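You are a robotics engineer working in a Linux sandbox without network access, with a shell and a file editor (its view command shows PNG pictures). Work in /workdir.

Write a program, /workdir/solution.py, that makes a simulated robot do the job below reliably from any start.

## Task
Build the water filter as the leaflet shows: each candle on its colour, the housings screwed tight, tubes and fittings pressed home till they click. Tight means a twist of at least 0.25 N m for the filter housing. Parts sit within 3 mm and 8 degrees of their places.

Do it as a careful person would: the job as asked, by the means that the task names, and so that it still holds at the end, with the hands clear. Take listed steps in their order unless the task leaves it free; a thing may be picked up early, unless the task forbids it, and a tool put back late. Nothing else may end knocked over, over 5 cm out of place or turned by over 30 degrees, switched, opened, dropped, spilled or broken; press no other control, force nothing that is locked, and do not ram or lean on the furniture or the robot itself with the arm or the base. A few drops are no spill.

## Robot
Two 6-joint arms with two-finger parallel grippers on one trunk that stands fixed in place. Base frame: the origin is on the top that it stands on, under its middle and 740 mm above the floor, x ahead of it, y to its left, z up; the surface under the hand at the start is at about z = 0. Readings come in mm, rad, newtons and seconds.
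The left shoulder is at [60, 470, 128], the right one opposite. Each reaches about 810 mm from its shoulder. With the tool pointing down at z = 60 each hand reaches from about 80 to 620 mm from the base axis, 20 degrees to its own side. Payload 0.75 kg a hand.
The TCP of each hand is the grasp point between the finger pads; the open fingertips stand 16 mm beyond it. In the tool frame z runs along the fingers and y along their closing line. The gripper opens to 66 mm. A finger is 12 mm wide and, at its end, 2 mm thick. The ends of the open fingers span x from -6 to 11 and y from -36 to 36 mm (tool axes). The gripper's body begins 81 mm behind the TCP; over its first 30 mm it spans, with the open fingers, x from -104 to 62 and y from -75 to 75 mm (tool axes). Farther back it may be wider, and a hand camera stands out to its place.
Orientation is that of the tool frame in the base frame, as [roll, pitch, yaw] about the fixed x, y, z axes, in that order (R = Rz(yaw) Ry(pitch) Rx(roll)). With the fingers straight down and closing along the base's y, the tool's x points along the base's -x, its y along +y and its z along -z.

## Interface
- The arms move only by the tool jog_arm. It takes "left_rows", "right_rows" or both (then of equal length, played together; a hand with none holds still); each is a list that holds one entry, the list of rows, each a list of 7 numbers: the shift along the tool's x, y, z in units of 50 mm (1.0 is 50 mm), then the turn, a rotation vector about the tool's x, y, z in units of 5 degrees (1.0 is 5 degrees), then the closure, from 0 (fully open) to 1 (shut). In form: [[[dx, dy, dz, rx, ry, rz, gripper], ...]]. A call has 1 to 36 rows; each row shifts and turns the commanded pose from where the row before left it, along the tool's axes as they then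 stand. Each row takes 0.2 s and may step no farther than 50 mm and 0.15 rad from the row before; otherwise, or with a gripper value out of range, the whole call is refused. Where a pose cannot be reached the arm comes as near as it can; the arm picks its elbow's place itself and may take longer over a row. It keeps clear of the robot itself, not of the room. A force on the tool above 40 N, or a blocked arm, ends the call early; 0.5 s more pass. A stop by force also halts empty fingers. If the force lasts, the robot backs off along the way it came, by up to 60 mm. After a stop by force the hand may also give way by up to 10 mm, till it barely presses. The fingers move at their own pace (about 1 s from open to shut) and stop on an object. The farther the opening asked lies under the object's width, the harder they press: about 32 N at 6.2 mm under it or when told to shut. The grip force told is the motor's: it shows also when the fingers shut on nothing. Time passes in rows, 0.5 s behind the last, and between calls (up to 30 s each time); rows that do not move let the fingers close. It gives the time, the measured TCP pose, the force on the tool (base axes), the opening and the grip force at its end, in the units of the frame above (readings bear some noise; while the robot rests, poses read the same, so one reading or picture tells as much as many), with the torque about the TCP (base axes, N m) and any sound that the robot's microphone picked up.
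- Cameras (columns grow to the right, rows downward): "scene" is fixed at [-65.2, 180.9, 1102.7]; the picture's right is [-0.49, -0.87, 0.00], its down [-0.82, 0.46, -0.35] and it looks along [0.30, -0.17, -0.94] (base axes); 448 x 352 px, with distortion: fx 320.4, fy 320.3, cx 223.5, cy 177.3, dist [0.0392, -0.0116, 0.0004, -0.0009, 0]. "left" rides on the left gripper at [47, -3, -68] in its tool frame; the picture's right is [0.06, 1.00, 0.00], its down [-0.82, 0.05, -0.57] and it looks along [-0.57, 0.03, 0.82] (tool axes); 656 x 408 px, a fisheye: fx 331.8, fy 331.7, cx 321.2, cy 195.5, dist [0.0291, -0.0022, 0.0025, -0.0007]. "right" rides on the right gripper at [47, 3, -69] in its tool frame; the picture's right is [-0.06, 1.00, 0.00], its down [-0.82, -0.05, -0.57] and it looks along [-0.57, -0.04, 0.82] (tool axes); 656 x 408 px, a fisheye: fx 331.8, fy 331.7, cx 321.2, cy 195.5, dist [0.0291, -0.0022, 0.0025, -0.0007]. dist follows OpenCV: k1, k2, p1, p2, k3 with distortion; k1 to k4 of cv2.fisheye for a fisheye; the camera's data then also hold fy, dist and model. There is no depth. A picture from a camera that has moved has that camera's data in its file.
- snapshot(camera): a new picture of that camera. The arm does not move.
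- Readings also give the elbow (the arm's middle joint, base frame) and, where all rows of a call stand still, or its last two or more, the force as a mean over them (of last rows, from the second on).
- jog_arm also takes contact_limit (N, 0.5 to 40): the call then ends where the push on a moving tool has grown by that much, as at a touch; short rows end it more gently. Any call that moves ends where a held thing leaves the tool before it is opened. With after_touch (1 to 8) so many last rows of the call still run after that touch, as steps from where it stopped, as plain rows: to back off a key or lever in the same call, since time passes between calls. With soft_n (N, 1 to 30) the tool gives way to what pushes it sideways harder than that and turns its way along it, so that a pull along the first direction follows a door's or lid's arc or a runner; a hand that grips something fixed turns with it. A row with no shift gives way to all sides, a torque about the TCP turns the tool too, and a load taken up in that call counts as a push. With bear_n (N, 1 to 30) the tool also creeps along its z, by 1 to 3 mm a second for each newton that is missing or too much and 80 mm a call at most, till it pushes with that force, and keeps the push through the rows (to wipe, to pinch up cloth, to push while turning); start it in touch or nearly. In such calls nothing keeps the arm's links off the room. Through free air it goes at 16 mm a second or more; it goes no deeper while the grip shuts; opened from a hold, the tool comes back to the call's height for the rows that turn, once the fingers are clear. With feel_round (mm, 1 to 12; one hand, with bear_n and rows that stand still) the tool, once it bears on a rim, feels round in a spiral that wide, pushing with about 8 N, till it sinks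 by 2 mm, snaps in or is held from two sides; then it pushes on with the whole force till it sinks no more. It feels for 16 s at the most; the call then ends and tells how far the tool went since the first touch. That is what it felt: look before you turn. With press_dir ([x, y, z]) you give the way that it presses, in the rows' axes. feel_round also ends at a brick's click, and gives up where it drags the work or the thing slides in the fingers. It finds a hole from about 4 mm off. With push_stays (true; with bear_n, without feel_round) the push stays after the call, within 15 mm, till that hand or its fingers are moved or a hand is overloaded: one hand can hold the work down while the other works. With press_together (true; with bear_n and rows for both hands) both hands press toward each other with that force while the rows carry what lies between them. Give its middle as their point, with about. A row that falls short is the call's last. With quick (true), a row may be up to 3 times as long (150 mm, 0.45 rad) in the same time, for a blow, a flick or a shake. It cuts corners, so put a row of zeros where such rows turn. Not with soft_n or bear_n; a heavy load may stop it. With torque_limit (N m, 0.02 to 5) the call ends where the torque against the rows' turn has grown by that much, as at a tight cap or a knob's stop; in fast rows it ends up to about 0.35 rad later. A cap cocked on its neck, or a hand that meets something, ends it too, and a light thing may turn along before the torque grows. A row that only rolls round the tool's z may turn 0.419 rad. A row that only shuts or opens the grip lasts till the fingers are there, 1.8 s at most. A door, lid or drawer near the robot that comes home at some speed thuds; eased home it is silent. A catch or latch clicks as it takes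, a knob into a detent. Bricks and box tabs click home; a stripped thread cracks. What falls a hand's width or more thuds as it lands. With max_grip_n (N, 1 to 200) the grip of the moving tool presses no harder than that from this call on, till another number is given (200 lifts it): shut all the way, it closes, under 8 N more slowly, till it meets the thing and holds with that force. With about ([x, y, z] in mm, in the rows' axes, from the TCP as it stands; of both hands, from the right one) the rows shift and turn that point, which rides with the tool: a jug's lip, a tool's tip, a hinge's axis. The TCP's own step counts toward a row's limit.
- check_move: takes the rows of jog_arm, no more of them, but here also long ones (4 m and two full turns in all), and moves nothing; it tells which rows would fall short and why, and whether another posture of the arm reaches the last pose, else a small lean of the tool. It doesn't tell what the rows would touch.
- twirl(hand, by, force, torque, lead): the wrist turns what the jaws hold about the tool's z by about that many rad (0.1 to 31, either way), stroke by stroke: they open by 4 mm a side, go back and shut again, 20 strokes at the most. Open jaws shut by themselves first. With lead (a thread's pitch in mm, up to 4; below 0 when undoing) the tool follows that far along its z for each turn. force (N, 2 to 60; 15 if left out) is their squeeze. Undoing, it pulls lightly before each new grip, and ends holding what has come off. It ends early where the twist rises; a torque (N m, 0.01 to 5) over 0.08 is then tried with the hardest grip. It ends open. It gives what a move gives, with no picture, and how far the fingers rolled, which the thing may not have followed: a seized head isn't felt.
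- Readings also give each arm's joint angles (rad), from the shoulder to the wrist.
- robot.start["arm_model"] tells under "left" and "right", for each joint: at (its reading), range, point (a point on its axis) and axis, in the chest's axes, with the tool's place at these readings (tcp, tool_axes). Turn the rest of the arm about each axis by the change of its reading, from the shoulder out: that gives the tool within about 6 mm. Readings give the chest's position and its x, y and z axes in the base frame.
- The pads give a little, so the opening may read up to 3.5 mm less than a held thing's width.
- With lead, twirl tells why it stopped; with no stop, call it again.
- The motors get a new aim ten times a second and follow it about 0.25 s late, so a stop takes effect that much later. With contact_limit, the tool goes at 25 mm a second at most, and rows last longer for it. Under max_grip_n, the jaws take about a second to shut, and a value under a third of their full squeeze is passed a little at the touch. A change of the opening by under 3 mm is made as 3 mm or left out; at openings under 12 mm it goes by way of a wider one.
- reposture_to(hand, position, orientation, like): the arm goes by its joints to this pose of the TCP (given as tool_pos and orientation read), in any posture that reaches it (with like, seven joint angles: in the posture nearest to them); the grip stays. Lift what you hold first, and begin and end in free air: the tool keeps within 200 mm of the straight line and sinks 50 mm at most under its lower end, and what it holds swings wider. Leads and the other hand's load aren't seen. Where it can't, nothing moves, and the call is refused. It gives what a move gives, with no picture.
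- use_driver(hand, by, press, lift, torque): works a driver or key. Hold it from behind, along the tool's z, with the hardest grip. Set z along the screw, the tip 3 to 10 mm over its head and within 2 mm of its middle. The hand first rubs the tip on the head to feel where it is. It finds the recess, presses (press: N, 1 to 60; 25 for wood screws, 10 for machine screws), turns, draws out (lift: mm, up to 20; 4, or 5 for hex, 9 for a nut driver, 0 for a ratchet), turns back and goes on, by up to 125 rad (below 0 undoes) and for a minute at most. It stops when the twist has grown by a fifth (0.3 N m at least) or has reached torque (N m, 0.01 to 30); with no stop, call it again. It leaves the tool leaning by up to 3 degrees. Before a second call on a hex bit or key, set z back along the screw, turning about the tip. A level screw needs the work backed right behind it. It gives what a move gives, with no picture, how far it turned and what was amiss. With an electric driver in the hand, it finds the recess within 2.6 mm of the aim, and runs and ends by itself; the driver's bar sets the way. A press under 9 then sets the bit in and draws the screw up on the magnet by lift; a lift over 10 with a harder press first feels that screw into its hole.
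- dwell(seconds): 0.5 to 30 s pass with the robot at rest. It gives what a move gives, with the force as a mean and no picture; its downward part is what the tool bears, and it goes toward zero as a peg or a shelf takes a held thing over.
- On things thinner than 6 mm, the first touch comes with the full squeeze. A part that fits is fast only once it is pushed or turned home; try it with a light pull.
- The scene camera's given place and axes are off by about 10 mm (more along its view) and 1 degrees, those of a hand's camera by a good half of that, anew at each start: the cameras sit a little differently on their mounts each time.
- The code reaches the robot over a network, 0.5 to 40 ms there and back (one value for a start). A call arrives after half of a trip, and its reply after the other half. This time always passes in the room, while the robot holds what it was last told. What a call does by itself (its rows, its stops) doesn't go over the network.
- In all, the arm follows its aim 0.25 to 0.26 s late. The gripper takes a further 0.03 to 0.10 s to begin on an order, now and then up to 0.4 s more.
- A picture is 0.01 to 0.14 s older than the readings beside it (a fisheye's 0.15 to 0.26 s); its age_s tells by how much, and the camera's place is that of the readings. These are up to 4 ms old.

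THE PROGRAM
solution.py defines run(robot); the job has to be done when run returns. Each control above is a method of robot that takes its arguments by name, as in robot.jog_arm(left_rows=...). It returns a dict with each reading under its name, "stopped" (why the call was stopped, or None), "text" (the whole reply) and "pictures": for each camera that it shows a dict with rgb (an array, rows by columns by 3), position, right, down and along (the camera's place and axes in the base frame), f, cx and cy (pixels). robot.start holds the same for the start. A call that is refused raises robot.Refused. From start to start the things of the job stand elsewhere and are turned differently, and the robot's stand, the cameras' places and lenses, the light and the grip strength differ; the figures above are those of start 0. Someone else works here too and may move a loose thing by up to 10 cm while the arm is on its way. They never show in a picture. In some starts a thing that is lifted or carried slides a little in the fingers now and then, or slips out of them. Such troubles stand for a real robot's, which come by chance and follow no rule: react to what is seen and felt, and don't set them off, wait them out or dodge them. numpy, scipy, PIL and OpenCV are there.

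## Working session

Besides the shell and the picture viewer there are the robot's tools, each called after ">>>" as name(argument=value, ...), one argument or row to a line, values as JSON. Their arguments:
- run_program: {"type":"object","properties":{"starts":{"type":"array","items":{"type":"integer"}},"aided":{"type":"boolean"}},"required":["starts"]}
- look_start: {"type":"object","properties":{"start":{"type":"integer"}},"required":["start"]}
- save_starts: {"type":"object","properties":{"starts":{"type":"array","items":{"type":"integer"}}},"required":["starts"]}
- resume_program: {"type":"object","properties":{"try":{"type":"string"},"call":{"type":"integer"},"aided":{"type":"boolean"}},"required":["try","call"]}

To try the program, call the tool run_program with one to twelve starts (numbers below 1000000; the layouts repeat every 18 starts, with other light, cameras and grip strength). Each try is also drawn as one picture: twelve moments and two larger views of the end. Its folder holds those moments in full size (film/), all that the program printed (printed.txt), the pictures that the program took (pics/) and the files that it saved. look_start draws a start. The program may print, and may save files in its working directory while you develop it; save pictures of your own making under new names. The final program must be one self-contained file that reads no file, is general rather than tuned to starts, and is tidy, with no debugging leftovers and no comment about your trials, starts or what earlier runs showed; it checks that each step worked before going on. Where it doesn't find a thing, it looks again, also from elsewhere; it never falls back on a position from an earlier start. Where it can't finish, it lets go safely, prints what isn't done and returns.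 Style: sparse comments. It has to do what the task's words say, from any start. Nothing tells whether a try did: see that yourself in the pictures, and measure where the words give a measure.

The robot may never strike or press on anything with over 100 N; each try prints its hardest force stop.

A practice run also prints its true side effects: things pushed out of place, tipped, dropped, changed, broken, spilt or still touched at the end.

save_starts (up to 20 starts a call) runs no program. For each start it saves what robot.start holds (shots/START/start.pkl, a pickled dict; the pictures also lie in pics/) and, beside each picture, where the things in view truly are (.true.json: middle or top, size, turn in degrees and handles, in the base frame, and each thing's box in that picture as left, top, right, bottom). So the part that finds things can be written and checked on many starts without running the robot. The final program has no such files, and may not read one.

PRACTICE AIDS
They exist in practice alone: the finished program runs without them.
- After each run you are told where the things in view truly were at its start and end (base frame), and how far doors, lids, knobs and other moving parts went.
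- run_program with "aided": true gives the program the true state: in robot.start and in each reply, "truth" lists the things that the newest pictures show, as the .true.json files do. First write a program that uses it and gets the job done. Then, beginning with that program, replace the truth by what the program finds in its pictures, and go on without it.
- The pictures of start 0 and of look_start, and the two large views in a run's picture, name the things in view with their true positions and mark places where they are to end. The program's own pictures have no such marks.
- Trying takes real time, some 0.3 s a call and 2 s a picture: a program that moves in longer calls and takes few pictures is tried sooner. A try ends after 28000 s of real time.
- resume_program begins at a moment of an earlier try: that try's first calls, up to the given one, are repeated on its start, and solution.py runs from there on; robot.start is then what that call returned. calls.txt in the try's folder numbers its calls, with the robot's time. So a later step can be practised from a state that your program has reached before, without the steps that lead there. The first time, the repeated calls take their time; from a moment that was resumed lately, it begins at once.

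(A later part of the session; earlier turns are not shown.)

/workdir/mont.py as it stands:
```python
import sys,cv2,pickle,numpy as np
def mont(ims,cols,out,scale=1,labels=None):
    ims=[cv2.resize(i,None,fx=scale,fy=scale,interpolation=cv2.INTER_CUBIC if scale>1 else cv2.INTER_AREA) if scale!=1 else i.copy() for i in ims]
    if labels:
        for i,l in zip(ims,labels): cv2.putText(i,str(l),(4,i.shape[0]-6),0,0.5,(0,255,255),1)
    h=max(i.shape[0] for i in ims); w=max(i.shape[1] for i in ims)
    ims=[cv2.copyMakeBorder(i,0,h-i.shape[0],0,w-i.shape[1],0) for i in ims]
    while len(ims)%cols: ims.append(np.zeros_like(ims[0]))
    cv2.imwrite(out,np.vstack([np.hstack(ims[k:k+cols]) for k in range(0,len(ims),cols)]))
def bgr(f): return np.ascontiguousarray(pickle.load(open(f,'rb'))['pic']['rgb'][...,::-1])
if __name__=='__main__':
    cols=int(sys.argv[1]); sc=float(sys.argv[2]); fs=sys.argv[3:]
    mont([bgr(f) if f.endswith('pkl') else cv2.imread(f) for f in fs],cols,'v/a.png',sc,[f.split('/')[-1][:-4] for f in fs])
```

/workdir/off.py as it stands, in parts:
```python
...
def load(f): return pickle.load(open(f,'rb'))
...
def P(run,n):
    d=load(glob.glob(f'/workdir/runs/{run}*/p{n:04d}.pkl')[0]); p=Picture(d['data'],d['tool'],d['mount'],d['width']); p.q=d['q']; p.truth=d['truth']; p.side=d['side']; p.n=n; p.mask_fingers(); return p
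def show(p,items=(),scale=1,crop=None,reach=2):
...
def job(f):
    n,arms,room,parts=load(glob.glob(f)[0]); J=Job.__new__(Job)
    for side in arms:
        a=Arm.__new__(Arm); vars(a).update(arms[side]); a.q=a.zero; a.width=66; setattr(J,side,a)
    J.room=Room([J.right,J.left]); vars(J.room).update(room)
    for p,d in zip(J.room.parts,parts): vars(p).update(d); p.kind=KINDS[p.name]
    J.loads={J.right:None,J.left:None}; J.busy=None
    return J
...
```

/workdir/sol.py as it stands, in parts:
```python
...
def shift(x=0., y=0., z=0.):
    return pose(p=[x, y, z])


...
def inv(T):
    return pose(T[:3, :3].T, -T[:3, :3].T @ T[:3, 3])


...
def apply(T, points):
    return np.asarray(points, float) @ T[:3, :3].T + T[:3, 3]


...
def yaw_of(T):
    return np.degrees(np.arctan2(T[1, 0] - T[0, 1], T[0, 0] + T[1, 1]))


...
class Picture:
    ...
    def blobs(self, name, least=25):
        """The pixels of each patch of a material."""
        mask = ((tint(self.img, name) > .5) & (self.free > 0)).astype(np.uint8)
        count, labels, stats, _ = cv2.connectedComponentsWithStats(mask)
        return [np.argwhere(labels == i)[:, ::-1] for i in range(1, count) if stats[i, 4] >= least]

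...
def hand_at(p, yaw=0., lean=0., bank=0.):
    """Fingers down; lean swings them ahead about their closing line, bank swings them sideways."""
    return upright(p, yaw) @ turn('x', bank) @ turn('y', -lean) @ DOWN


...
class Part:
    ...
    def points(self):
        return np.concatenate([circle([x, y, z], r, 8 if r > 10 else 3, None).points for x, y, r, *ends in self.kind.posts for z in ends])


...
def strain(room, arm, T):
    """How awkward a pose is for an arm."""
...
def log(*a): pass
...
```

View /workdir/v/a.png

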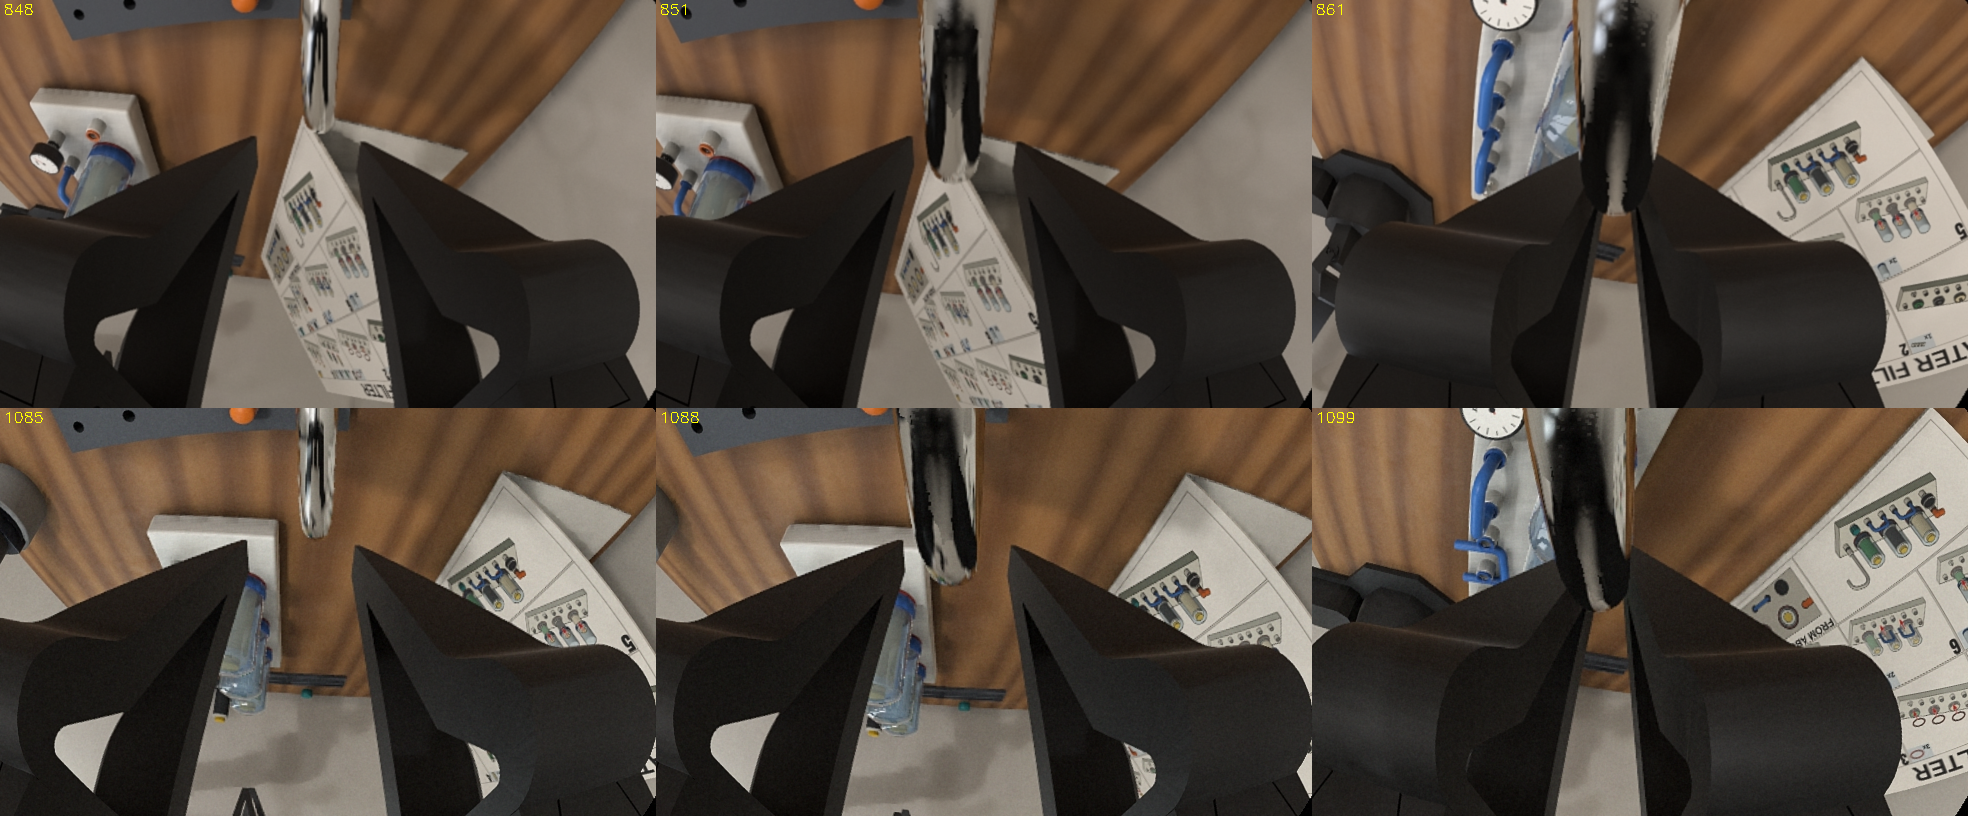

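```bash
cd /workdir && for s in 21 23 24 26 27 28; do echo "## $s"; awk '/===== cream/{exit} 1' runs/025_start$s/log.txt | grep -E "hand |hook|AFTER" | awk '/hook/{n++; if(n%3!=0) next} 1' | cut -c1-170; done
```

```text
## 21
 hand 81 [-0.21 -0.36  0.48 -0.51 -0.05  1.24] 68 68
 hook 91 [ 0.28 -1.25 10.89  5.64 -1.15  0.07] [0.23 0.97 0.  ] [0.7 9.7 6.8]
 AFTER ring 96 [ 0.48 -0.23  8.56 14.6   0.98  0.14] 76 88 TRUE [275.0, -113.0] z[31.0, 50.0] tilt 15 yaw -43.0 
 AFTER ring 113 [ 0.02  0.01  0.2  -0.63 -0.03 -0.08] 48 69 TRUE [276.0, -113.0] z[30.0, 34.0] tilt 0 yaw -43.0 
 hand 132 [-0.22 -0.29 -0.03 -0.1   0.49  0.74] 65 67
 hook 137 [ 0.43  0.59 12.1   5.83 -1.5  -0.17] [0.24 0.97 0.  ] [ 1.8  5.1 -1.5]
 AFTER ring 142 [ 0.72  0.48  0.24 -0.89  0.1   0.21] 49 69 TRUE [275.0, -204.0] z[30.0, 34.0] tilt 0 yaw -41.0 
 hand 162 [ 0.02 -0.25 -0.29 -0.28  0.14  0.13] 64 64
 hook 167 [ 0.01  0.73 12.72  5.84 -1.43 -0.49] [0.26 0.96 0.  ] [-1.1  6.2  4.4]
 AFTER ring 172 [ 0.58  0.19  0.02 -0.51  0.17  0.24] 48 68 TRUE [274.0, -297.0] z[30.0, 34.0] tilt 0 yaw -48.0 
## 23
 hand 77 [ 0.06 -0.36 -0.69 -0.31  0.05 -0.22] 59 61
 hook 85 [-0.34 -0.44 11.87 -6.17  0.76  0.09] [-0.01 -1.    0.  ] [-7.6 -9.9 -0.8]
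 AFTER ring 90 [-0.44 -0.64  0.38  1.09 -0.12  0.  ] 50 69 TRUE [318.0, -61.0] z[30.0, 34.0] tilt 0 yaw -55.0 
 hand 107 [ 0.38 -0.31  0.21 -0.22  0.02 -1.53] 61 61
 hook 115 [-0.15 -0.48 12.93 -4.85  3.08  0.15] [-0.54 -0.84  0.  ] [4.3 8.1 0.5]
 AFTER ring 120 [-0.54  0.01  7.3  -0.65  8.85 -0.01] 74 81 TRUE [327.0, -150.0] z[33.0, 46.0] tilt 9 yaw -24.0 
 AFTER ring 138 [-0.14  0.86  0.17  0.49  1.03 -0.01] 54 67 TRUE [324.0, -154.0] z[30.0, 34.0] tilt 0 yaw -25.0 
 hand 161 [-0.13 -0.22  0.29  0.38  0.47  0.56] 61 61
 hook 170 [-0.34 -0.86 10.09 -5.78  1.87  0.19] [-0.25 -0.97  0.  ] [-4.7  2.3  4.8]
 AFTER ring 175 [-0.13 -0.4   0.11  0.98 -0.66  0.  ] 53 70 TRUE [334.0, -243.0] z[30.0, 34.0] tilt 0 yaw -40.0 
## 24
 hand 81 [-0.1  -0.37  0.25 -0.37  0.21  0.43] 66 66
 hook 92 [ 0.08 -0.98 10.31 -6.33 -0.07 -0.27] [ 0. -1.  0.] [2.  7.8 1.1]
 AFTER ring 97 [-0.37 -0.26  0.11  1.08 -0.21 -0.  ] 48 70 TRUE [294.0, -78.0] z[30.0, 34.0] tilt 0 yaw -56.0 
 hand 114 [-0.24 -0.2  -0.07  0.39  0.51  0.99] 65 65
 hook 121 [-0.37 -0.37 12.56 -5.32  2.87 -0.17] [-0.47 -0.88  0.  ] [-3.9 -4.7  0. ]
 AFTER ring 126 [-0.7  -0.34  0.16  1.11 -0.56  0.  ] 51 69 TRUE [302.0, -168.0] z[30.0, 34.0] tilt 0 yaw -27.0 
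 hand 145 [-0.12 -0.4  -1.05 -1.67  0.52  0.47] 64 65
 hook 152 [ 0.87  0.71 12.59 -5.93  1.11 -0.34] [-0.25 -0.97  0.  ] [-5.2  3.9  6. ]
 AFTER ring 157 [-0.42 -0.57 -0.1   1.37 -0.78  0.01] 50 69 TRUE [310.0, -258.0] z[30.0, 34.0] tilt 0 yaw -36.0 
## 26
 hand 79 [-0.17 -0.33  0.58  0.2   0.21  0.68] 65 66
 hook 90 [ 0.07  1.78 11.65 -6.03 -0.03  0.17] [ 0.02 -1.    0.  ] [-3.6  1.3  8. ]
 AFTER ring 95 [ -0.15  -0.11   8.08 -11.52   0.32  -0.01] 74 85 TRUE [308.0, -99.0] z[32.0, 48.0] tilt 12 yaw -61.0 
 AFTER ring 111 [ -0.57  -0.07   9.2    0.83 -11.58   0.12] 100 120 TRUE [308.0, -100.0] z[31.0, 50.0] tilt 14 yaw -59.0 
 AFTER ring 129 [ -0.26  -0.25   8.63  -2.47 -13.8   -0.37] 93 97 TRUE [305.0, -101.0] z[31.0, 51.0] tilt 14 yaw -58.0 
 hand 150 [-0.08 -0.29 -0.47 -0.83  0.57  0.32] 62 64
 hook 157 [ 0.2  -0.23 12.44 -5.93  0.28  0.  ] [-0.01 -1.    0.  ] [-2.9  7.   4.5]
 AFTER ring 162 [  0.05   0.35   8.49 -15.87   4.95  -0.18] 79 86 TRUE [306.0, -195.0] z[28.0, 53.0] tilt 17 yaw -60.0 
 AFTER ring 180 [ 0.03 -0.03 -0.02  0.18  0.65 -0.  ] 52 68 TRUE [306.0, -197.0] z[30.0, 34.0] tilt 0 yaw -58.0 
 hand 197 [ 0.19 -0.2  -0.71 -0.97  0.29 -0.78] 61 64
 hook 200 [-0.36 -0.39 12.   -6.09  0.4  -0.07] [-0.02 -1.    0.  ] [0.2 3.5 2.1]
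 AFTER ring 205 [ 0.83 -0.85  9.12  9.64 16.37  0.23] 68 84 TRUE [307.0, -287.0] z[28.0, 54.0] tilt 19 yaw -80.0 
 AFTER ring 221 [-0.23 -0.51 -0.09  2.14 -0.33  0.02] 47 68 TRUE [304.0, -287.0] z[30.0, 34.0] tilt 0 yaw -78.0 
## 27
 hand 81 [-0.01 -0.38  0.29 -0.39  0.32  0.08] 62 64
 hook 94 [-0.52 -1.35 11.09 -6.32 -0.2   0.02] [-0.01 -1.    0.  ] [3.2 7.1 2.1]
 AFTER ring 99 [-0.45 -0.39  8.58 13.49 -5.94 -0.02] 71 90 TRUE [314.0, -70.0] z[28.0, 53.0] tilt 17 yaw -53.0 
 AFTER ring 117 [-0.28 -0.21  8.59 15.39 -5.59  0.02] 82 97 TRUE [314.0, -71.0] z[28.0, 53.0] tilt 17 yaw -53.0 
 AFTER ring 135 [-0.31 -0.28  9.   16.08 -5.92  0.02] 89 98 TRUE [314.0, -71.0] z[28.0, 54.0] tilt 18 yaw -53.0 
 hand 157 [-0.2  -0.35 -0.42 -0.54  0.74  0.8 ] 61 63
 hook 166 [-0.38 -0.25 12.47 -6.02 -0.02 -0.47] [ 0.01 -1.    0.  ] [ 0.5  4.7 -1.1]
 AFTER ring 171 [  0.13   0.34   8.89 -12.47  12.75  -0.06] 73 82 TRUE [319.0, -159.0] z[27.0, 55.0] tilt 18 yaw -68.0 
 AFTER ring 185 [-0.18  0.23  8.92 -7.17 -6.24 -0.13] 104 120 TRUE [319.0, -161.0] z[30.0, 52.0] tilt 14 yaw -68.0 
 AFTER ring 197 [-0.29  0.01 -0.34  1.45 -1.76 -0.01] 52 66 TRUE [319.0, -160.0] z[30.0, 34.0] tilt 0 yaw -66.0 
 hand 217 [ 0.01 -0.28 -0.87 -0.43  0.38 -0.04] 61 61
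 hook 224 [ 0.25 -0.6  13.11 -5.99 -1.18 -0.51] [ 0.26 -0.97  0.  ] [ 2.9  5.5 -1.2]
 AFTER ring 229 [-0.32 -0.6   0.01  0.91  0.18  0.  ] 52 69 TRUE [324.0, -251.0] z[30.0, 34.0] tilt 0 yaw -72.0 
## 28
 hand 78 [ 0.15 -0.3   0.14 -0.11  0.   -0.5 ] 62 63
 hook 89 [ 0.33  0.46 12.02  6.15  0.18  0.26] [0.01 1.   0.  ] [0.8 4.6 1.3]
 AFTER ring 94 [ 0.6   0.3   0.04 -1.19 -0.35 -0.07] 50 69 TRUE [296.0, -75.0] z[30.0, 34.0] tilt 0 yaw -55.0 
 hand 111 [-0.22 -0.31 -0.97 -0.84  0.06  0.91] 59 63
 hook 118 [ 0.09  0.25 12.41  5.88 -0.15 -0.19] [-0.03  1.    0.  ] [0.1 8.6 7.4]
 AFTER ring 123 [-0.11 -0.71  8.74 17.13 -5.1  -0.06] 80 88 TRUE [305.0, -169.0] z[28.0, 54.0] tilt 18 yaw -55.0 
 AFTER ring 134 [ 0.06 -0.39  8.12 14.78 -6.53 -0.02] 86 97 TRUE [305.0, -170.0] z[28.0, 53.0] tilt 17 yaw -55.0 
 AFTER ring 152 [ 0.05 -0.46  8.29 15.06 -6.47 -0.09] 87 99 TRUE [305.0, -170.0] z[28.0, 53.0] tilt 17 yaw -55.0 
 hand 175 [-0.35 -0.32  0.02 -0.24  0.26  1.27] 62 62
 hook 179 [-0.45  0.5  10.95  6.42  0.44 -0.6 ] [-0.03  1.    0.  ] [-4.1 -0.4  5.4]
 AFTER ring 184 [-0.04 -0.76  8.89 17.08 -6.87 -0.29] 80 88 TRUE [311.0, -260.0] z[29.0, 53.0] tilt 19 yaw -69.0 
 AFTER ring 197 [ 0.47 -0.04  0.28 -0.33 -0.49 -0.24] 51 68 TRUE [312.0, -262.0] z[30.0, 34.0] tilt 0 yaw -70.0 
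```

```bash
cd /workdir && cat dry.py; cat > t12.py <<'E'
from off import *
fs=sorted(glob.glob('runs/02[14]_start*/s0061.pkl'),key=lambda f:int(f.split('start')[1].split('/')[0]))
for f in fs:
    J=job(f); r=J.room; a=J.right
    if f==fs[0]: print(a.limits.T, a.points)
    S=r.head@shift(0,-147.9,30); sp=r.parts[-1].T
    out=[]
    for lean in (30,40,50):
        best=min(((strain(r,a,S@hand_at([0,0,48],yaw,lean)@shift(-3.75,0,-8)),yaw) for yaw in range(-30,31,10)))
        out.append('%d:%.1f@%d'%(lean,*best))
    print(f.split('/')[1], S[:2,3], 'd %.0f'%np.linalg.norm(S[:2,3]-a.points[1,:2]), 'yaw %.0f'%yaw_of(r.head), 'spout',sp[:2,3],'%.0f'%yaw_of(sp), out, 'leaf', apply(inv(r.head),r.leaflet[0][:3,3]))
E
python3 t12.py
```

```text
import sys,time
from off import *
import sol
def drive(a,goals,*x,**k): a.q=goals[-1]; a.width=66*(1-a.closure)
Arm.drive=drive; Arm.may_go=lambda a,T:True
def dry(f,only=None):
    J=job(f); R=J.room; out=[]; sol.log=lambda *a: out.append('tight%d@%s'%(a[1],sys._getframe(2).f_code.co_name)); R.leaflet=(R.leaflet[0]@shift(y=R.leaflet[1]-214),214)
    for a in (J.right,J.left): a.q=a.joints_for(hand_at([280,np.sign(a.points[0,1])*400,260]))
    def take(arms,part,place):
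        t=time.time(); res=[]
        for a in arms: J.chosen=None; res.append((*J.plan(a,part,place),a,J.chosen))
        e,G,part.place,a,ch=min(res,key=lambda r:r[0])
        if e>12 or part.sort in only[:2]: out.append('%s %s %s'%(part.sort,[round(r[0]) if r[0]<1e9 else 'inf' for r in res],ch and (ch[0][0],)+ch[1:5]+ch[6:]))
        if G is None: raise Trouble('noplan')
        J.use(a); a.closure=0
        T=vantage(R,a,part.T[:2,3])
        if T is None: out.append('NOVANTAGE')
        else: travel(R,a,T)
        h=HOLDS[part.sort]; a.closure=1-h.opening/66; travel(R,a,part.T@G@shift(z=-50)); part.hold=inv(G); J.loads[a]=part
        a.closure=1-h.width/66; a.move(shift(z=h.draw+15)@part.T@G); return a
    def put(a,part):
        travel(R,a,shift(z=SOCKETS[part.sort].entry+18)@R.head@part.place@inv(part.hold),part)
        a.move(shift(z=40)@R.head@part.place@inv(part.hold)); part.T=R.head@part.place; part.hold=J.loads[a]=None
    for name,x,y in J.steps():
        part=next(p for p in R.parts if p.name==name and not p.done); place=shift(x,y,SOCKETS[part.sort].level)@turn('z',180*(name=='spout'))
        try:
            if only and part.sort not in only: raise Trouble('')
            if name=='elbow':
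                s=R.parts[-1]; put(take([J.left],s,shift(0,147.9,31)@turn('z',20)),s); take([J.right],s,shift(0,-147.9,30)@turn('z',180))
            if part.T is None: raise Trouble('unknown')
            if name=='spout' and part.hold is None: raise Trouble('')
            a=J.right if name=='spout' else take([J.right,J.left] if name in('tube','gauge') else [J.left] if name=='elbow' else [J.right],part,place)
            put(a,part)
        except Trouble as t:
            if str(t): out.append('!! %s %s'%(name,t))
        part.T=R.head@place; part.hold=None; part.fitted=part.done=True
        for a in J.loads:
            if J.loads[a] is part: J.loads[a]=None
    print(f.split('/')[1][9:],'|'.join(out).replace(', ',',').replace("'",''),flush=True)
if __name__=='__main__':
    from multiprocessing import Pool
    from functools import partial
    Pool(2).map(partial(dry,only=sys.argv[1:]),sorted(glob.glob('runs/02[14]_*/s0061.pkl')),1)
[[-3.05 -1.82  0.03 -3.05 -1.83 -3.05]
 [ 3.05  1.22  3.11  3.05  2.2   3.05]] [[  59.8 -470.1   80. ]
 [  59.8 -470.1  128. ]
 [   4.4 -490.4  428.2]
 [ 190.4 -422.3  456. ]
 [ 283.4 -388.3  469.9]
 [ 282.  -389.1  365.1]]
024_start0 [ 319.62 -317.46] d 301 yaw 3 spout [405.48 107.26] -4 ['30:1.7@0', '40:3.2@-10', '50:4.7@-30'] leaf [182.41 -17.31   0.  ]
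024_start1 [ 287.72 -320.21] d 273 yaw 3 spout [306.69  91.24] -3 ['30:1.8@-10', '40:3.1@-10', '50:4.5@-30'] leaf [197.77 -47.73   0.  ]
024_start2 [ 302.17 -312.07] d 289 yaw 2 spout [309.78  49.02] -5 ['30:1.4@0', '40:2.8@0', '50:4.5@-30'] leaf [183.18  -7.9    0.  ]
021_start3 [ 273.55 -356.28] d 242 yaw -2 spout [358.95  83.42] 1 ['30:1.5@0', '40:3.2@-10', '50:4.6@-20'] leaf [227.79  47.43   0.  ]
024_start4 [ 302.51 -318.32] d 286 yaw 1 spout [418.53 107.1 ] 5 ['30:1.4@0', '40:2.8@0', '50:4.4@-30'] leaf [180.43  83.06   0.  ]
021_start5 [ 344.23 -297.93] d 332 yaw 6 spout [478.1  153.62] 2 ['30:1.5@-10', '40:2.9@-10', '50:4.4@-30'] leaf [ 192.46 -104.13    0.  ]
024_start6 [ 312.7  -316.05] d 296 yaw 5 spout [274.24  53.47] 2 ['30:1.7@-10', '40:3.0@-10', '50:4.6@-30'] leaf [163.14  46.55   0.  ]
024_start7 [ 310.47 -333.1 ] d 285 yaw -1 spout [476.86  74.64] -1 ['30:1.3@0', '40:2.9@0', '50:4.6@-30'] leaf [195.88 -72.38   0.  ]
024_start8 [ 309.48 -336.97] d 283 yaw -1 spout [312.77  95.31] 17 ['30:1.3@0', '40:2.8@0', '50:4.4@-30'] leaf [159.6   33.97   0.  ]
024_start9 [ 326.07 -319.69] d 306 yaw 2 spout [409.04  91.54] -5 ['30:1.6@-10', '40:2.9@-10', '50:4.4@-30'] leaf [204.38  59.87   0.  ]
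024_start10 [ 326.74 -324.3 ] d 304 yaw 3 spout [511.5 133.1] 13 ['30:1.4@0', '40:2.7@-10', '50:4.2@-30'] leaf [202.58 -46.13   0.  ]
024_start11 [ 300.77 -343.95] d 272 yaw 1 spout [419.18 102.12] 1 ['30:1.5@0', '40:3.0@-10', '50:4.6@-30'] leaf [186.07 -25.26   0.  ]
021_start12 [ 315.56 -313.63] d 300 yaw 2 spout [314.68  82.11] 11 ['30:1.5@0', '40:3.1@-10', '50:4.6@-30'] leaf [184.17  -9.2    0.  ]
024_start13 [ 299.35 -337.4 ] d 274 yaw 1 spout [449.69  69.71] -1 ['30:1.4@0', '40:2.8@-10', '50:4.2@-30'] leaf [216.87  70.37   0.  ]
024_start14 [ 319.38 -310.56] d 304 yaw 3 spout [304.46  70.52] 3 ['30:1.5@0', '40:3.3@-10', '50:4.8@-30'] leaf [200.67   2.48   0.  ]
```

```bash
cd /workdir && cat > lg.py <<'E'
import sys,re,glob
run,sort,pat=sys.argv[1:4]
for f in sorted(glob.glob(f'runs/{run}*/log.txt')):
    on=False
    for l in open(f):
        if l.startswith('====='):
            on=re.search(sort,l)
            if on: print('=',f.split('/')[1][9:],l[6:].strip())
        elif on and re.search(pat,l):
            l=re.sub(r'(\d\.\d)\d+',r'\1',l); l=re.sub(r' +',' ',l).replace('[ ','[').replace(' ]',']').replace('.0,',',').replace('.0]',']').replace('TRUE ','T').replace('jog_arm ','').replace('the ','')
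            print(l.rstrip()[:int(sys.argv[4]) if len(sys.argv)>4 else 150])
E
python3 lg.py 025 bung '^ (in|felt|seen|AFTER|TROUBLE)' | head -90
```

```text
= 21 bung right 317 340.8
 in [-0.1 0.4 5.4 -0.0 -0.5 -0.3] [1. 4.1 8.3]
 felt [0.4 -0.5 -0.4 -0.1 -0.9 -0.6] [1.2 8.4 10.9]
 seen [0.4 -0.5 -0.2 -0.1 -1.0 -0.6] T[278, -116] z[111, 128] tilt 0 yaw -17.0
 AFTER bung 349 [0.6 -0.0 -0.5 -0.4 -0.0 -0.3] 70 70 T[278, -116] z[111, 128] tilt 0 yaw -17.0
= 21 bung right 350 400.7
 in [1.2 -0.2 5.6 0.5 -0.3 -0.1] [1.8 2.4 12.3]
 felt [1.0 3.2 1.3 0.1 -0.4 -0.5] [-2.5 -7.5 11.7]
 seen [1.2 3.8 0.7 0.9 -0.9 -0.5] T[277, -204] z[112, 132] tilt 5 yaw -93.0
 in [2.5 2.7 10.7 1.2 -0.9 -0.1] [3.1 0.9 21.8]
 felt [2.7 4.2 8.1 0.0 -0.8 -2.2] [2.5 -2.8 13.4]
 seen [2.6 4.3 9.7 -0.3 -0.6 -2.2] T[277, -204] z[122, 142] tilt 6 yaw -92.0
 in [1.8 -0.6 10.7 0.3 -0.5 -0] [2.1 1. 17.5]
 felt [1.7 0.0 10.4 0.0 -0.7 -0] [2.7 5.5 11.6]
 seen [1.6 -0.5 11.0 -0.1 -0.6 0] T[277, -208] z[123, 142] tilt 3 yaw -88.0
 in [1.6 -0.8 11. 0.7 -0.4 -0] [2.9 3. 19.5]
 felt [0.9 -0.9 10.9 0.2 -0.3 -0.4] [0.5 0.4 8.8]
 seen [0.8 -1.0 11.2 0.6 -0.4 -0.4] T[276, -208] z[123, 142] tilt 3 yaw -85.0
 TROUBLE 426 bung does not go in T[273, -210] z[127, 146] tilt 4 yaw -85.0
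 in [-0.1 -0.1 11.2 0.6 -0.5 -0] [2.9 2.7 23.7]
 felt [-0.6 -1.5 11.5 -0.4 -0.3 -0.1] [-3.2 -1.7 7.9]
 seen [-0.5 -1.5 11.7 0.2 -0.7 -0.1] T[274, -209] z[123, 142] tilt 4 yaw -79.0
 in [1.2 -0.1 11.7 0.4 -0.5 0.1] [0.9 2.8 20.9]
 felt [1.3 -0.6 11.7 0.1 -0.0 0.2] [0.5 3.5 12.]
 seen [1.5 -0.6 11.5 0.8 -0.3 0.3] T[276, -208] z[123, 142] tilt 4 yaw -78.0
 in [0.0 0.2 11.6 0.0 -0.1 0.2] [2.4 2.2 25.2]
 felt [0.8 0.0 11.8 -0.4 0.1 0.2] [1.5 6.6 12.4]
 seen [0.9 0.0 12.0 0.1 -0.1 0.2] T[276, -207] z[123, 143] tilt 5 yaw -78.0
 in [2.9 4.3 11.7 1.4 -1.1 0] [3.1 4.7 29.6]
 felt [1.9 4.6 11.9 0.9 0.0 1.6] [5. 6.5 9.]
 seen [2. 4.5 11.4 0.7 0.1 1.6] T[277, -204] z[122, 144] tilt 8 yaw -75.0
 TROUBLE 478 bung does not go in T[274, -205] z[128, 150] tilt 9 yaw -75.0
 in [0.7 -0.3 11.7 0.4 -0.3 -0] [1.6 -0.1 28.6]
 felt [0.7 -0.6 11.6 0.0 0.4 0.5] [2.5 6.9 13.]
 seen [0.6 -1.0 11.8 0.2 0.4 0.7] T[275, -209] z[122, 144] tilt 7 yaw -76.0
 in [0.6 1.1 11.7 0.8 -0.8 0.1] [1.5 3.2 24.2]
 felt [0.1 0.7 11.6 0.1 -0.6 -1.2] [4.6 6.4 11.2]
 seen [0.1 0.5 11.7 -0.1 -0.5 -1.2] T[275, -207] z[123, 143] tilt 7 yaw -78.0
 in [2.3 2.9 11.8 1.3 -0.9 -0.1] [3.5 2.1 29.1]
 felt [1.9 1.8 12.0 0.1 -0.2 -0.1] [-2.2 -0.4 9.1]
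 seen [1.8 1.8 11.7 -0. -0.1 -0.1] T[277, -206] z[122, 144] tilt 8 yaw -77.0
 in [-0.4 -0.5 11.4 0.5 -0.8 0] [0.6 3.6 25.]
 felt [-1. -0.4 11.5 0.0 0.3 0.4] [4.8 5.1 10.]
 seen [-0.9 -0.5 11.6 0.1 0.2 0.5] T[274, -208] z[123, 144] tilt 7 yaw -76.0
 TROUBLE 538 bung does not go in T[271, -209] z[128, 150] tilt 8 yaw -76.0
= 21 bung right 542 753.8
 in [-0.6 0.5 3.1 0.3 0.1 0] [1. 2.5 8.3]
 seen [-0.5 0.8 2.6 0.9 -0.1 0.1] T[273, -296] z[114, 132] tilt 1 yaw -107.0
 AFTER bung 582 [-0.0 0.9 -0.6 -0.5 -0.4 0] 48 48 T[274, -296] z[111, 128] tilt 0 yaw -107.0
= 23 bung right 292 316.4
 in [-2.8 -0.3 5.8 -0.2 0.8 -0] [2.1 3. 8.9]
 felt [1.3 1.9 0.5 -0.5 2.2 0.3] [5.9 9.7 12.3]
 seen [1.7 1.9 0.5 -0.0 1.9 0.3] T[317, -67] z[111, 130] tilt 3 yaw 172.0
 AFTER bung 330 [-0.4 0.8 0.2 -0.6 -0.4 -0] 59 59 T[317, -64] z[111, 129] tilt 3 yaw 169.0
= 23 bung right 331 375.1
 in [0.1 1.4 6.3 0.7 0.3 0.5] [4.7 3.3 6.9]
 felt [-0.7 -0.3 0.2 1.6 1.1 0.6] [-2.6 -7.2 9.]
 seen [-0.7 -0.0 0.5 2.3 0.7 0.6] T[324, -154] z[111, 129] tilt 1 yaw -129.0
 AFTER bung 367 [0.1 1.6 -0.7 -0.3 -0.2 -0.3] 47 48 T[326, -153] z[111, 128] tilt 0 yaw -128.0
= 23 bung right 368 433.7
 in [0.1 1.3 5.5 0.3 0.1 -0] [-1.4 -1.1 8.3]
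 felt [-1.6 -0.4 1.3 1.4 -0.5 -1.6] [-0.2 -2.7 10.8]
 seen [-1.6 -0.4 1.1 1.0 -0.3 -1.6] T[331, -244] z[112, 129] tilt 1 yaw -99.0
 AFTER bung 405 [-0.2 0.3 -0.0 0.0 -0.0 0.2] 42 42 T[333, -243] z[111, 128] tilt 1 yaw -98.0
= 24 bung right 284 296.6
 in [-1.9 1.1 4.3 0.4 0.4 -0.2] [4.2 2.2 7.3]
 felt [-2.3 -0.9 0.2 0.6 1.2 -0.3] [-3.7 -8.6 9.3]
 seen [-2.4 -0.7 0.4 0.7 1.0 -0.3] T[292, -78] z[111, 129] tilt 2 yaw -138.0
 AFTER bung 322 [-0.6 0.7 -0.6 0.1 -0.4 -0.1] 62 70 T[294, -78] z[111, 128] tilt 0 yaw -137.0
= 24 bung right 323 351.7
 in [1.2 0.6 4.3 0.0 -0.3 0.2] [2.8 4.9 11.3]
 felt [3.6 2.2 -0.4 0.1 -0.2 0.8] [-2. -0.6 10.]
 seen [3.9 2.3 -0.9 0.2 -0.4 0.8] T[304, -166] z[112, 130] tilt 2 yaw -68.0
 in [-0.3 -0.2 3.4 -0.0 -0.5 0.1] [2. 0. 3.7]
 seen [-0.3 -0.2 3.3 -0.0 -0.5 0.1] T[301, -170] z[116, 134] tilt 2 yaw -69.0
 AFTER bung 367 [1.3 1.3 -0.4 -1.2 0.9 0] 44 45 T[303, -167] z[111, 130] tilt 4 yaw -68.0
= 24 bung right 368 412.6
 in [-0.0 1.4 4.1 0.7 -0.3 0.1] [0.7 1.1 9.8]
 felt [0.8 1.7 -0.5 0.7 0. -1.2] [3.3 5.2 10.5]
 seen [1.2 1.8 -0.5 0.1 0.5 -1.2] T[310, -256] z[111, 128] tilt 1 yaw -101.0
 AFTER bung 399 [1.2 1.7 -0.8 -1.0 0.4 -0.3] 40 40 T[310, -257] z[111, 128] tilt 0 yaw -101.0
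= 26 bung right 369 393.6
 TROUBLE 376 bung cannot be reached T[168, -583] z[5, 22] tilt 0 yaw -73.0
 TROUBLE 382 bung cannot be reached T[168, -583] z[5, 22] tilt 0 yaw -73.0
 TROUBLE 389 bung cannot be reached T[168, -583] z[5, 22] tilt 0 yaw -73.0
= 26 bung right 392 414.9
 in [0.6 1.0 4.5 0.4 -0.3 0] [0.6 1.5 4.7]
 felt [1.6 0.7 -1.6 0.7 -0.1 1.3] [1. 3.8 10.7]
 seen [1.6 0.5 -1.3 0.9 -0.3 1.3] T[306, -198] z[111, 128] tilt 1 yaw -71.0
 AFTER bung 426 [-0.1 0.3 -0.5 -0.0 0.0 -0.1] 50 50 T[305, -197] z[111, 128] tilt 0 yaw -72.0
```

```bash
cd /workdir && python3 lg.py 025 knob '^ (plan|track|hand|head|width|in|felt|seen|press|tamp|AFTER|TROUBLE)' | head -130
```

```text
= 21 knob right 1532 2142.2
 plan ('right', 60, 135, -25, 0, (3.7, 0), 0.8, 2.8)
 track 1538 [3.3 -1.4 -0. 0. 0. -0.] 56 70
 track 1541 [-0.4 -0.5 -0.4 -0. 0. -0.] 40 70
 width 26.0 33.5
 hand 1548 [-0.7 0.0 0.7 0. 0.5 0.] 24 45
 head [0.0 -0.3 0.5 0.0 -0.1 -0] 88 149
 in [-0.3 -0.4 2.1 -0.3 0.3 0.4] [-0.8 -0.3 3.3]
 hand 1559 [-0.0 -0.0 -0.0 -0. -0.1 -0.] 24 45
 seen [-0.2 -0.3 2.1 -0.1 0.2 0.4]
 press 10 [-0.6 -0.2 0.6 0.0 0.1 0.4] [2.2 -0.5 3.4]
 press 15 [-0.7 -0.4 -0.0 -0.0 0.0 0.3] [2.8 1.7 9.8]
 head [0.2 -0.3 0.2 0.1 -0.1 0] 112 164
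 AFTER knob 1567 [-0.0 -0.1 1.2 0.3 -0.3 0.] 54 70
= 23 knob right 1090 1481.6
 plan ('right', 75, 15, 0, 0, (3.7, 0), 1.3, 2.0)
 track 1096 [1.5 -0.5 -0.2 0.0 0. -0.] 39 58
 track 1099 [-0.6 -1.0 -0.1 0.0 0.0 -0.] 24 58
 width 26.0 33.1
 hand 1110 [-0.7 -0.0 -0.2 -0.0 -0.6 -0.] 18 40
 head [2.1 1.6 0.8 -0.0 0.0 0.3] 40 59
 in [-0.0 4.3 9.4 0.9 0.4 -0.3] [-0.7 -1. 19.4]
 felt [-1.3 -3.4 6.5 0.6 -0.1 -1.6] [2.5 -2.2 3.9]
 hand 1122 [-0.9 0.0 1.0 -0.0 -1.6 -0.] 35 41
 seen [-1. -2.3 5.4 2.2 -0.5 -1.6]
 press 10 [-0.8 -2.5 4.4 -1.0 -0.0 0.9] [2.1 0.3 5.9]
 press 15 [-0.8 -2.5 4.4 -1.0 -0.0 1] [-1.4 -1.8 14.]
 press 20 [-0.7 -2.5 4.4 -1.0 -0.1 1.3] [-0.6 -0.9 19.3]
 press 24 [-0.8 -2.6 4.3 -1.0 -0.1 1.4] [0.3 0.5 23.8]
 press 28 [-0.8 -2.6 4.3 -1.0 -0.1 1.4] [-2.1 -0.9 26.2]
 press 31 [-0.9 -2.5 4.2 -1.0 -0.2 1.4] [-0.6 0.2 31.6]
 press 33 [-0.8 -2.6 4.1 -1.0 -0.2 1.4] [2.1 2.4 29.6]
 head [0.1 0.7 0.2 -0.0 0.0 -0.] 131 217
 AFTER knob 1136 [0.3 0.7 0.2 8.1 -1.5 -0] 43 62
 head [0.3 0.5 0.4 0.0 0.0 0] 111 168
 tamp 10 [-2.0 -0.5 0.6 -0.2 -0.3 0.2] [-0.2 1.1 8.3]
 tamp 17 [-2.0 -0.6 0.8 -0.4 -0.2 0.6] [-1.2 -1.3 13.5]
 tamp 24 [-1.9 -0.5 1.0 -0.4 -0.2 0.6] [1.3 2.1 20.2]
 tamp 30 [-1.7 -0.8 1.8 -0.4 -0.1 0.6] [0.4 0.9 29.1] snap
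 head [0.2 0.4 0.4 -0.0 0.0 -0.] 155 263
 AFTER knob 1157 [0.1 1.1 -0.7 8.2 0.6 0] 47 62 snap
 head [0.2 0.7 0.4 0.0 0.1 0.1] 92 150
 head [0. 0.4 0.6 -0.0 0.0 0] 157 277
 AFTER knob 1169 [0.2 1.0 -0.5 7.9 -0.1 -0] 50 62 snap
= 24 knob right 1056 1405.6
 plan ('right', -15, 45, 15, 0, (3.7, 0), 0.1, 0.1)
 track 1062 [-1.6 1.5 -0.0 0.0 -0. -0.] 37 56
 track 1065 [-0.9 0.0 -0.2 0.0 -0.0 -0.] 14 58
 TROUBLE 1065 knob is not where it was
 plan ('right', -15, 45, 15, 0, (3.7, 0), 0.1, 0.1)
 track 1073 [-1.2 1.2 0. 0. 0. 0.] 37 57
 track 1076 [2.6 0.2 0.0 -0.0 0.0 0.] 14 58
 TROUBLE 1076 knob is not where it was
 plan ('right', -15, 45, 15, 0, (3.7, 0), 0.1, 0.1)
 track 1084 [-1.4 1.2 -0.0 0. -0.0 -0.] 37 57
 track 1087 [-1.4 0.2 -0.0 -0.0 -0.0 -0.] 14 58
 TROUBLE 1087 knob is not where it was
= 26 knob right 1159 1495.3
 plan ('right', -15, 60, 15, 0, (3.7, 0), 0.2, 0.3)
 track 1165 [-1.2 0.6 0.0 -0.0 0. -0.] 40 56
 track 1168 [-0.6 0.2 -0.5 -0.0 -0.0 -0.] 17 57
 TROUBLE 1168 knob is not where it was
 plan ('right', -15, 60, 15, 0, (3.7, 0), 0.2, 0.3)
 track 1176 [-1.0 0.5 0.0 0. 0.0 -0.] 42 56
 track 1179 [0.2 0.3 -0.7 -0. -0.0 -0.] 16 57
 TROUBLE 1179 knob is not where it was
 plan ('right', -15, 60, 15, 0, (3.7, 0), 0.2, 0.3)
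 track 1187 [-1.2 0.5 0.0 -0.0 0.0 -0.] 37 56
 track 1190 [-0.6 0.2 -0.5 -0. -0.0 0.] 13 58
 TROUBLE 1190 knob is not where it was
= 27 knob right 1458 1991.6
 plan ('right', 0, 45, 15, 0, (3.7, 0), 0, 0.3)
 track 1464 [-2.2 0.9 -0.1 0.0 -0.0 -0.] 36 56
 track 1467 [-1.4 -0.2 -0.0 -0.0 -0.0 -0.] 24 57
 width 27.0 32.6
 hand 1478 [0.4 -0.0 0.8 0.0 -0.7 -0.] 24 45
 head [-0.4 0. 0.9 0. 0.0 0.2] 93 129
 in [6.1 -0.5 7.1 -0.2 -1.3 -0.1] [1. 1.5 10.]
 felt [8.7 -0.0 2.4 -0.1 -2.2 -0.7] [3.5 0.6 1.3]
 hand 1483 [-0.4 0.0 0.1 0. 0.5 -0.] 16 45
 seen [9.2 -0.0 2.4 -0.1 -1.7 -0.7]
 hand 1487 [0.9 0.2 -1.2 -0.0 1.1 -0] 19 44
 head [0.0 -0.3 0.9 0.0 0.0 0.1] 92 125
 in [2.0 -0.9 7.1 -0.2 -0.5 -0.2] [-3.1 -3.1 19.6]
 felt [4.5 -0.8 6.1 0.2 0.9 0.7] [-16.9 -8.5 21.2]
 hand 1493 [-0.5 0.0 -0.4 -0.0 -0.6 0] 21 44
 seen [5.4 -0.7 6.7 0.3 0.2 0.7]
 hand 1497 [-0.3 -0.1 0.2 0.0 -0.2 -0.] 26 45
 head [-0.4 -0.2 0.8 -0.0 0.0 0.2] 79 115
 in [1.8 -0.1 6.4 -0.0 -0.2 0.1] [3. 6.9 22.9]
 felt [-3.4 6.3 6.4 -0.8 1.8 -0.7] [1.6 -10.3 13.8]
 hand 1509 [0.3 -0.0 -0.7 -0. -0.5 0.] 23 43
 seen [-3.8 6.5 7.1 -0.8 1.2 -0.7]
 hand 1513 [0.2 -0.0 -0.4 0.0 0.2 -0.] 23 43
 head [-7.5 -5.6 0.8 0.1 0.0 -1.7] 88 135
 in [1.9 1.0 7.0 -0.1 0.0 0.2] [-1.3 -0.3 35.2]
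 felt [-7.7 0.1 6.7 0.4 0.6 0.5] [-3.2 0.9 26.9]
 hand 1525 [-0.2 -0.2 -0.5 0.0 -0.5 -0] 24 44
 seen [-7.5 -0.1 7.3 0.4 0.0 0.5]
 TROUBLE 1526 knob does not go in
 hand 1531 [0.4 0.1 -0.3 -0.0 0.0 0] 19 43
 head [-2.5 -2.2 -1.2 0.0 0.0 -1.8] 42 118
 in [0.3 1.0 3.8 0.1 -0.3 0.5] [-6.7 -3.3 15.2]
 hand 1540 [-0.0 -0.0 -0.0 0.0 -0.0 -0.] 19 44
 seen [0.4 0.9 3.8 0.1 -0.4 0.5]
 press 10 [0.5 1.0 3.8 -0.1 -0.0 0.1] [2.2 1.7 10.3]
 press 15 [0.5 1.0 3.8 -0.1 -0.0 0.1] [-1.3 -1.9 17.4]
 press 20 [0.5 1.0 3.7 -0.2 -0.0 0.4] [-0.5 3. 15.3]
 press 24 [0.5 0.9 3.7 -0.3 -0.0 0.6] [-0.7 1.5 21.3]
 press 28 [0.5 0.9 3.6 -0.4 -0.0 0.6] [-1.2 -0.1 26.4]
 press 31 [0.5 0.9 3.6 -0.5 0. 1.1] [0. 2.7 28.4]
 press 33 [0.4 0.9 3.5 -0.5 0. 1.1] [2. 2.8 32.5]
 head [-6.6 -4.9 -1.5 0.0 0.0 1] 105 404
 TROUBLE 1554 head is not where it was
 head [1.8 -2.5 -0.0 0. -0. 0.] 20 105
 TROUBLE 1559 head is not where it was
= 28 knob right 1225 1659.5
 plan ('right', 60, 165, -15, 0, (3.7, 0), 2.3, 3.3)
 track 1231 [2.7 -0.9 -0.0 -0.0 -0.0 -0.] 52 65
 track 1234 [-0.2 -0.2 -0.5 0.0 -0.0 -0.] 26 62
 width 26.4 30.1
 hand 1241 [-1.4 0.1 0.3 0.0 -2.4 0] 22 40
 head [-0.5 0.7 0.9 -0. 0.0 0.3] 58 117
 in [-0.5 0.1 1.4 0.0 0.3 0.4] [1.8 -0.8 5.3]
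 hand 1248 [-0.5 -0.0 0.6 -0. -1.6 0.] 22 42
 seen [-0.1 0.7 0.7 1.5 -0.4 0.4]
 press 10 [-0.8 1.0 -0.3 1.6 -0.2 0.2] [3.3 0.7 4.6]
 press 15 [-1.0 1.2 -1.4 1.5 -0.1 0.4] [-0.2 -0.6 8.]
 head [-0.9 0.9 1.0 0.0 0.0 0.3] 83 155
 AFTER knob 1256 [-0.2 0.9 -0.1 1.3 -2.0 -0.] 48 66
```

```bash
cd /workdir && cat > t12.py <<'E'
from off import *
ims=[]
for run,ns in (('025_start24',(1059,1062,1065)),('025_start23',(1110,1122,1136,1169)),('025_start21',(1538,1548,1567)),('025_start27',(1478,1483))):
    for n in ns:
        p=P(run,n); b=max(p.blobs('teal',20),key=len); c=b.mean(0); h=int(np.sqrt(len(b))*1.1)+8
        ims.append(show(p,[],160/h,(c,h)))
mont(ims,4,'v/a.png')
E
python3 t12.py; grep -h -A8 '"flow knob"' shots/*/pics/*.true.json | head -5 | cut -c1-300; python3 - <<'E'
import json,glob
for f in sorted(glob.glob('/workdir/shots/*/pics/*.true.json'))[:60]:
    d=json.load(open(f)); d=d if isinstance(d,list) else d.get('things',d)
    for t in d:
        if any(k in t['name'] for k in ('knob','tray','strip','rack','base')): print(f.split('/')[3],{k:v for k,v in t.items() if k!='box'})
E
```

```text
(no output)
```

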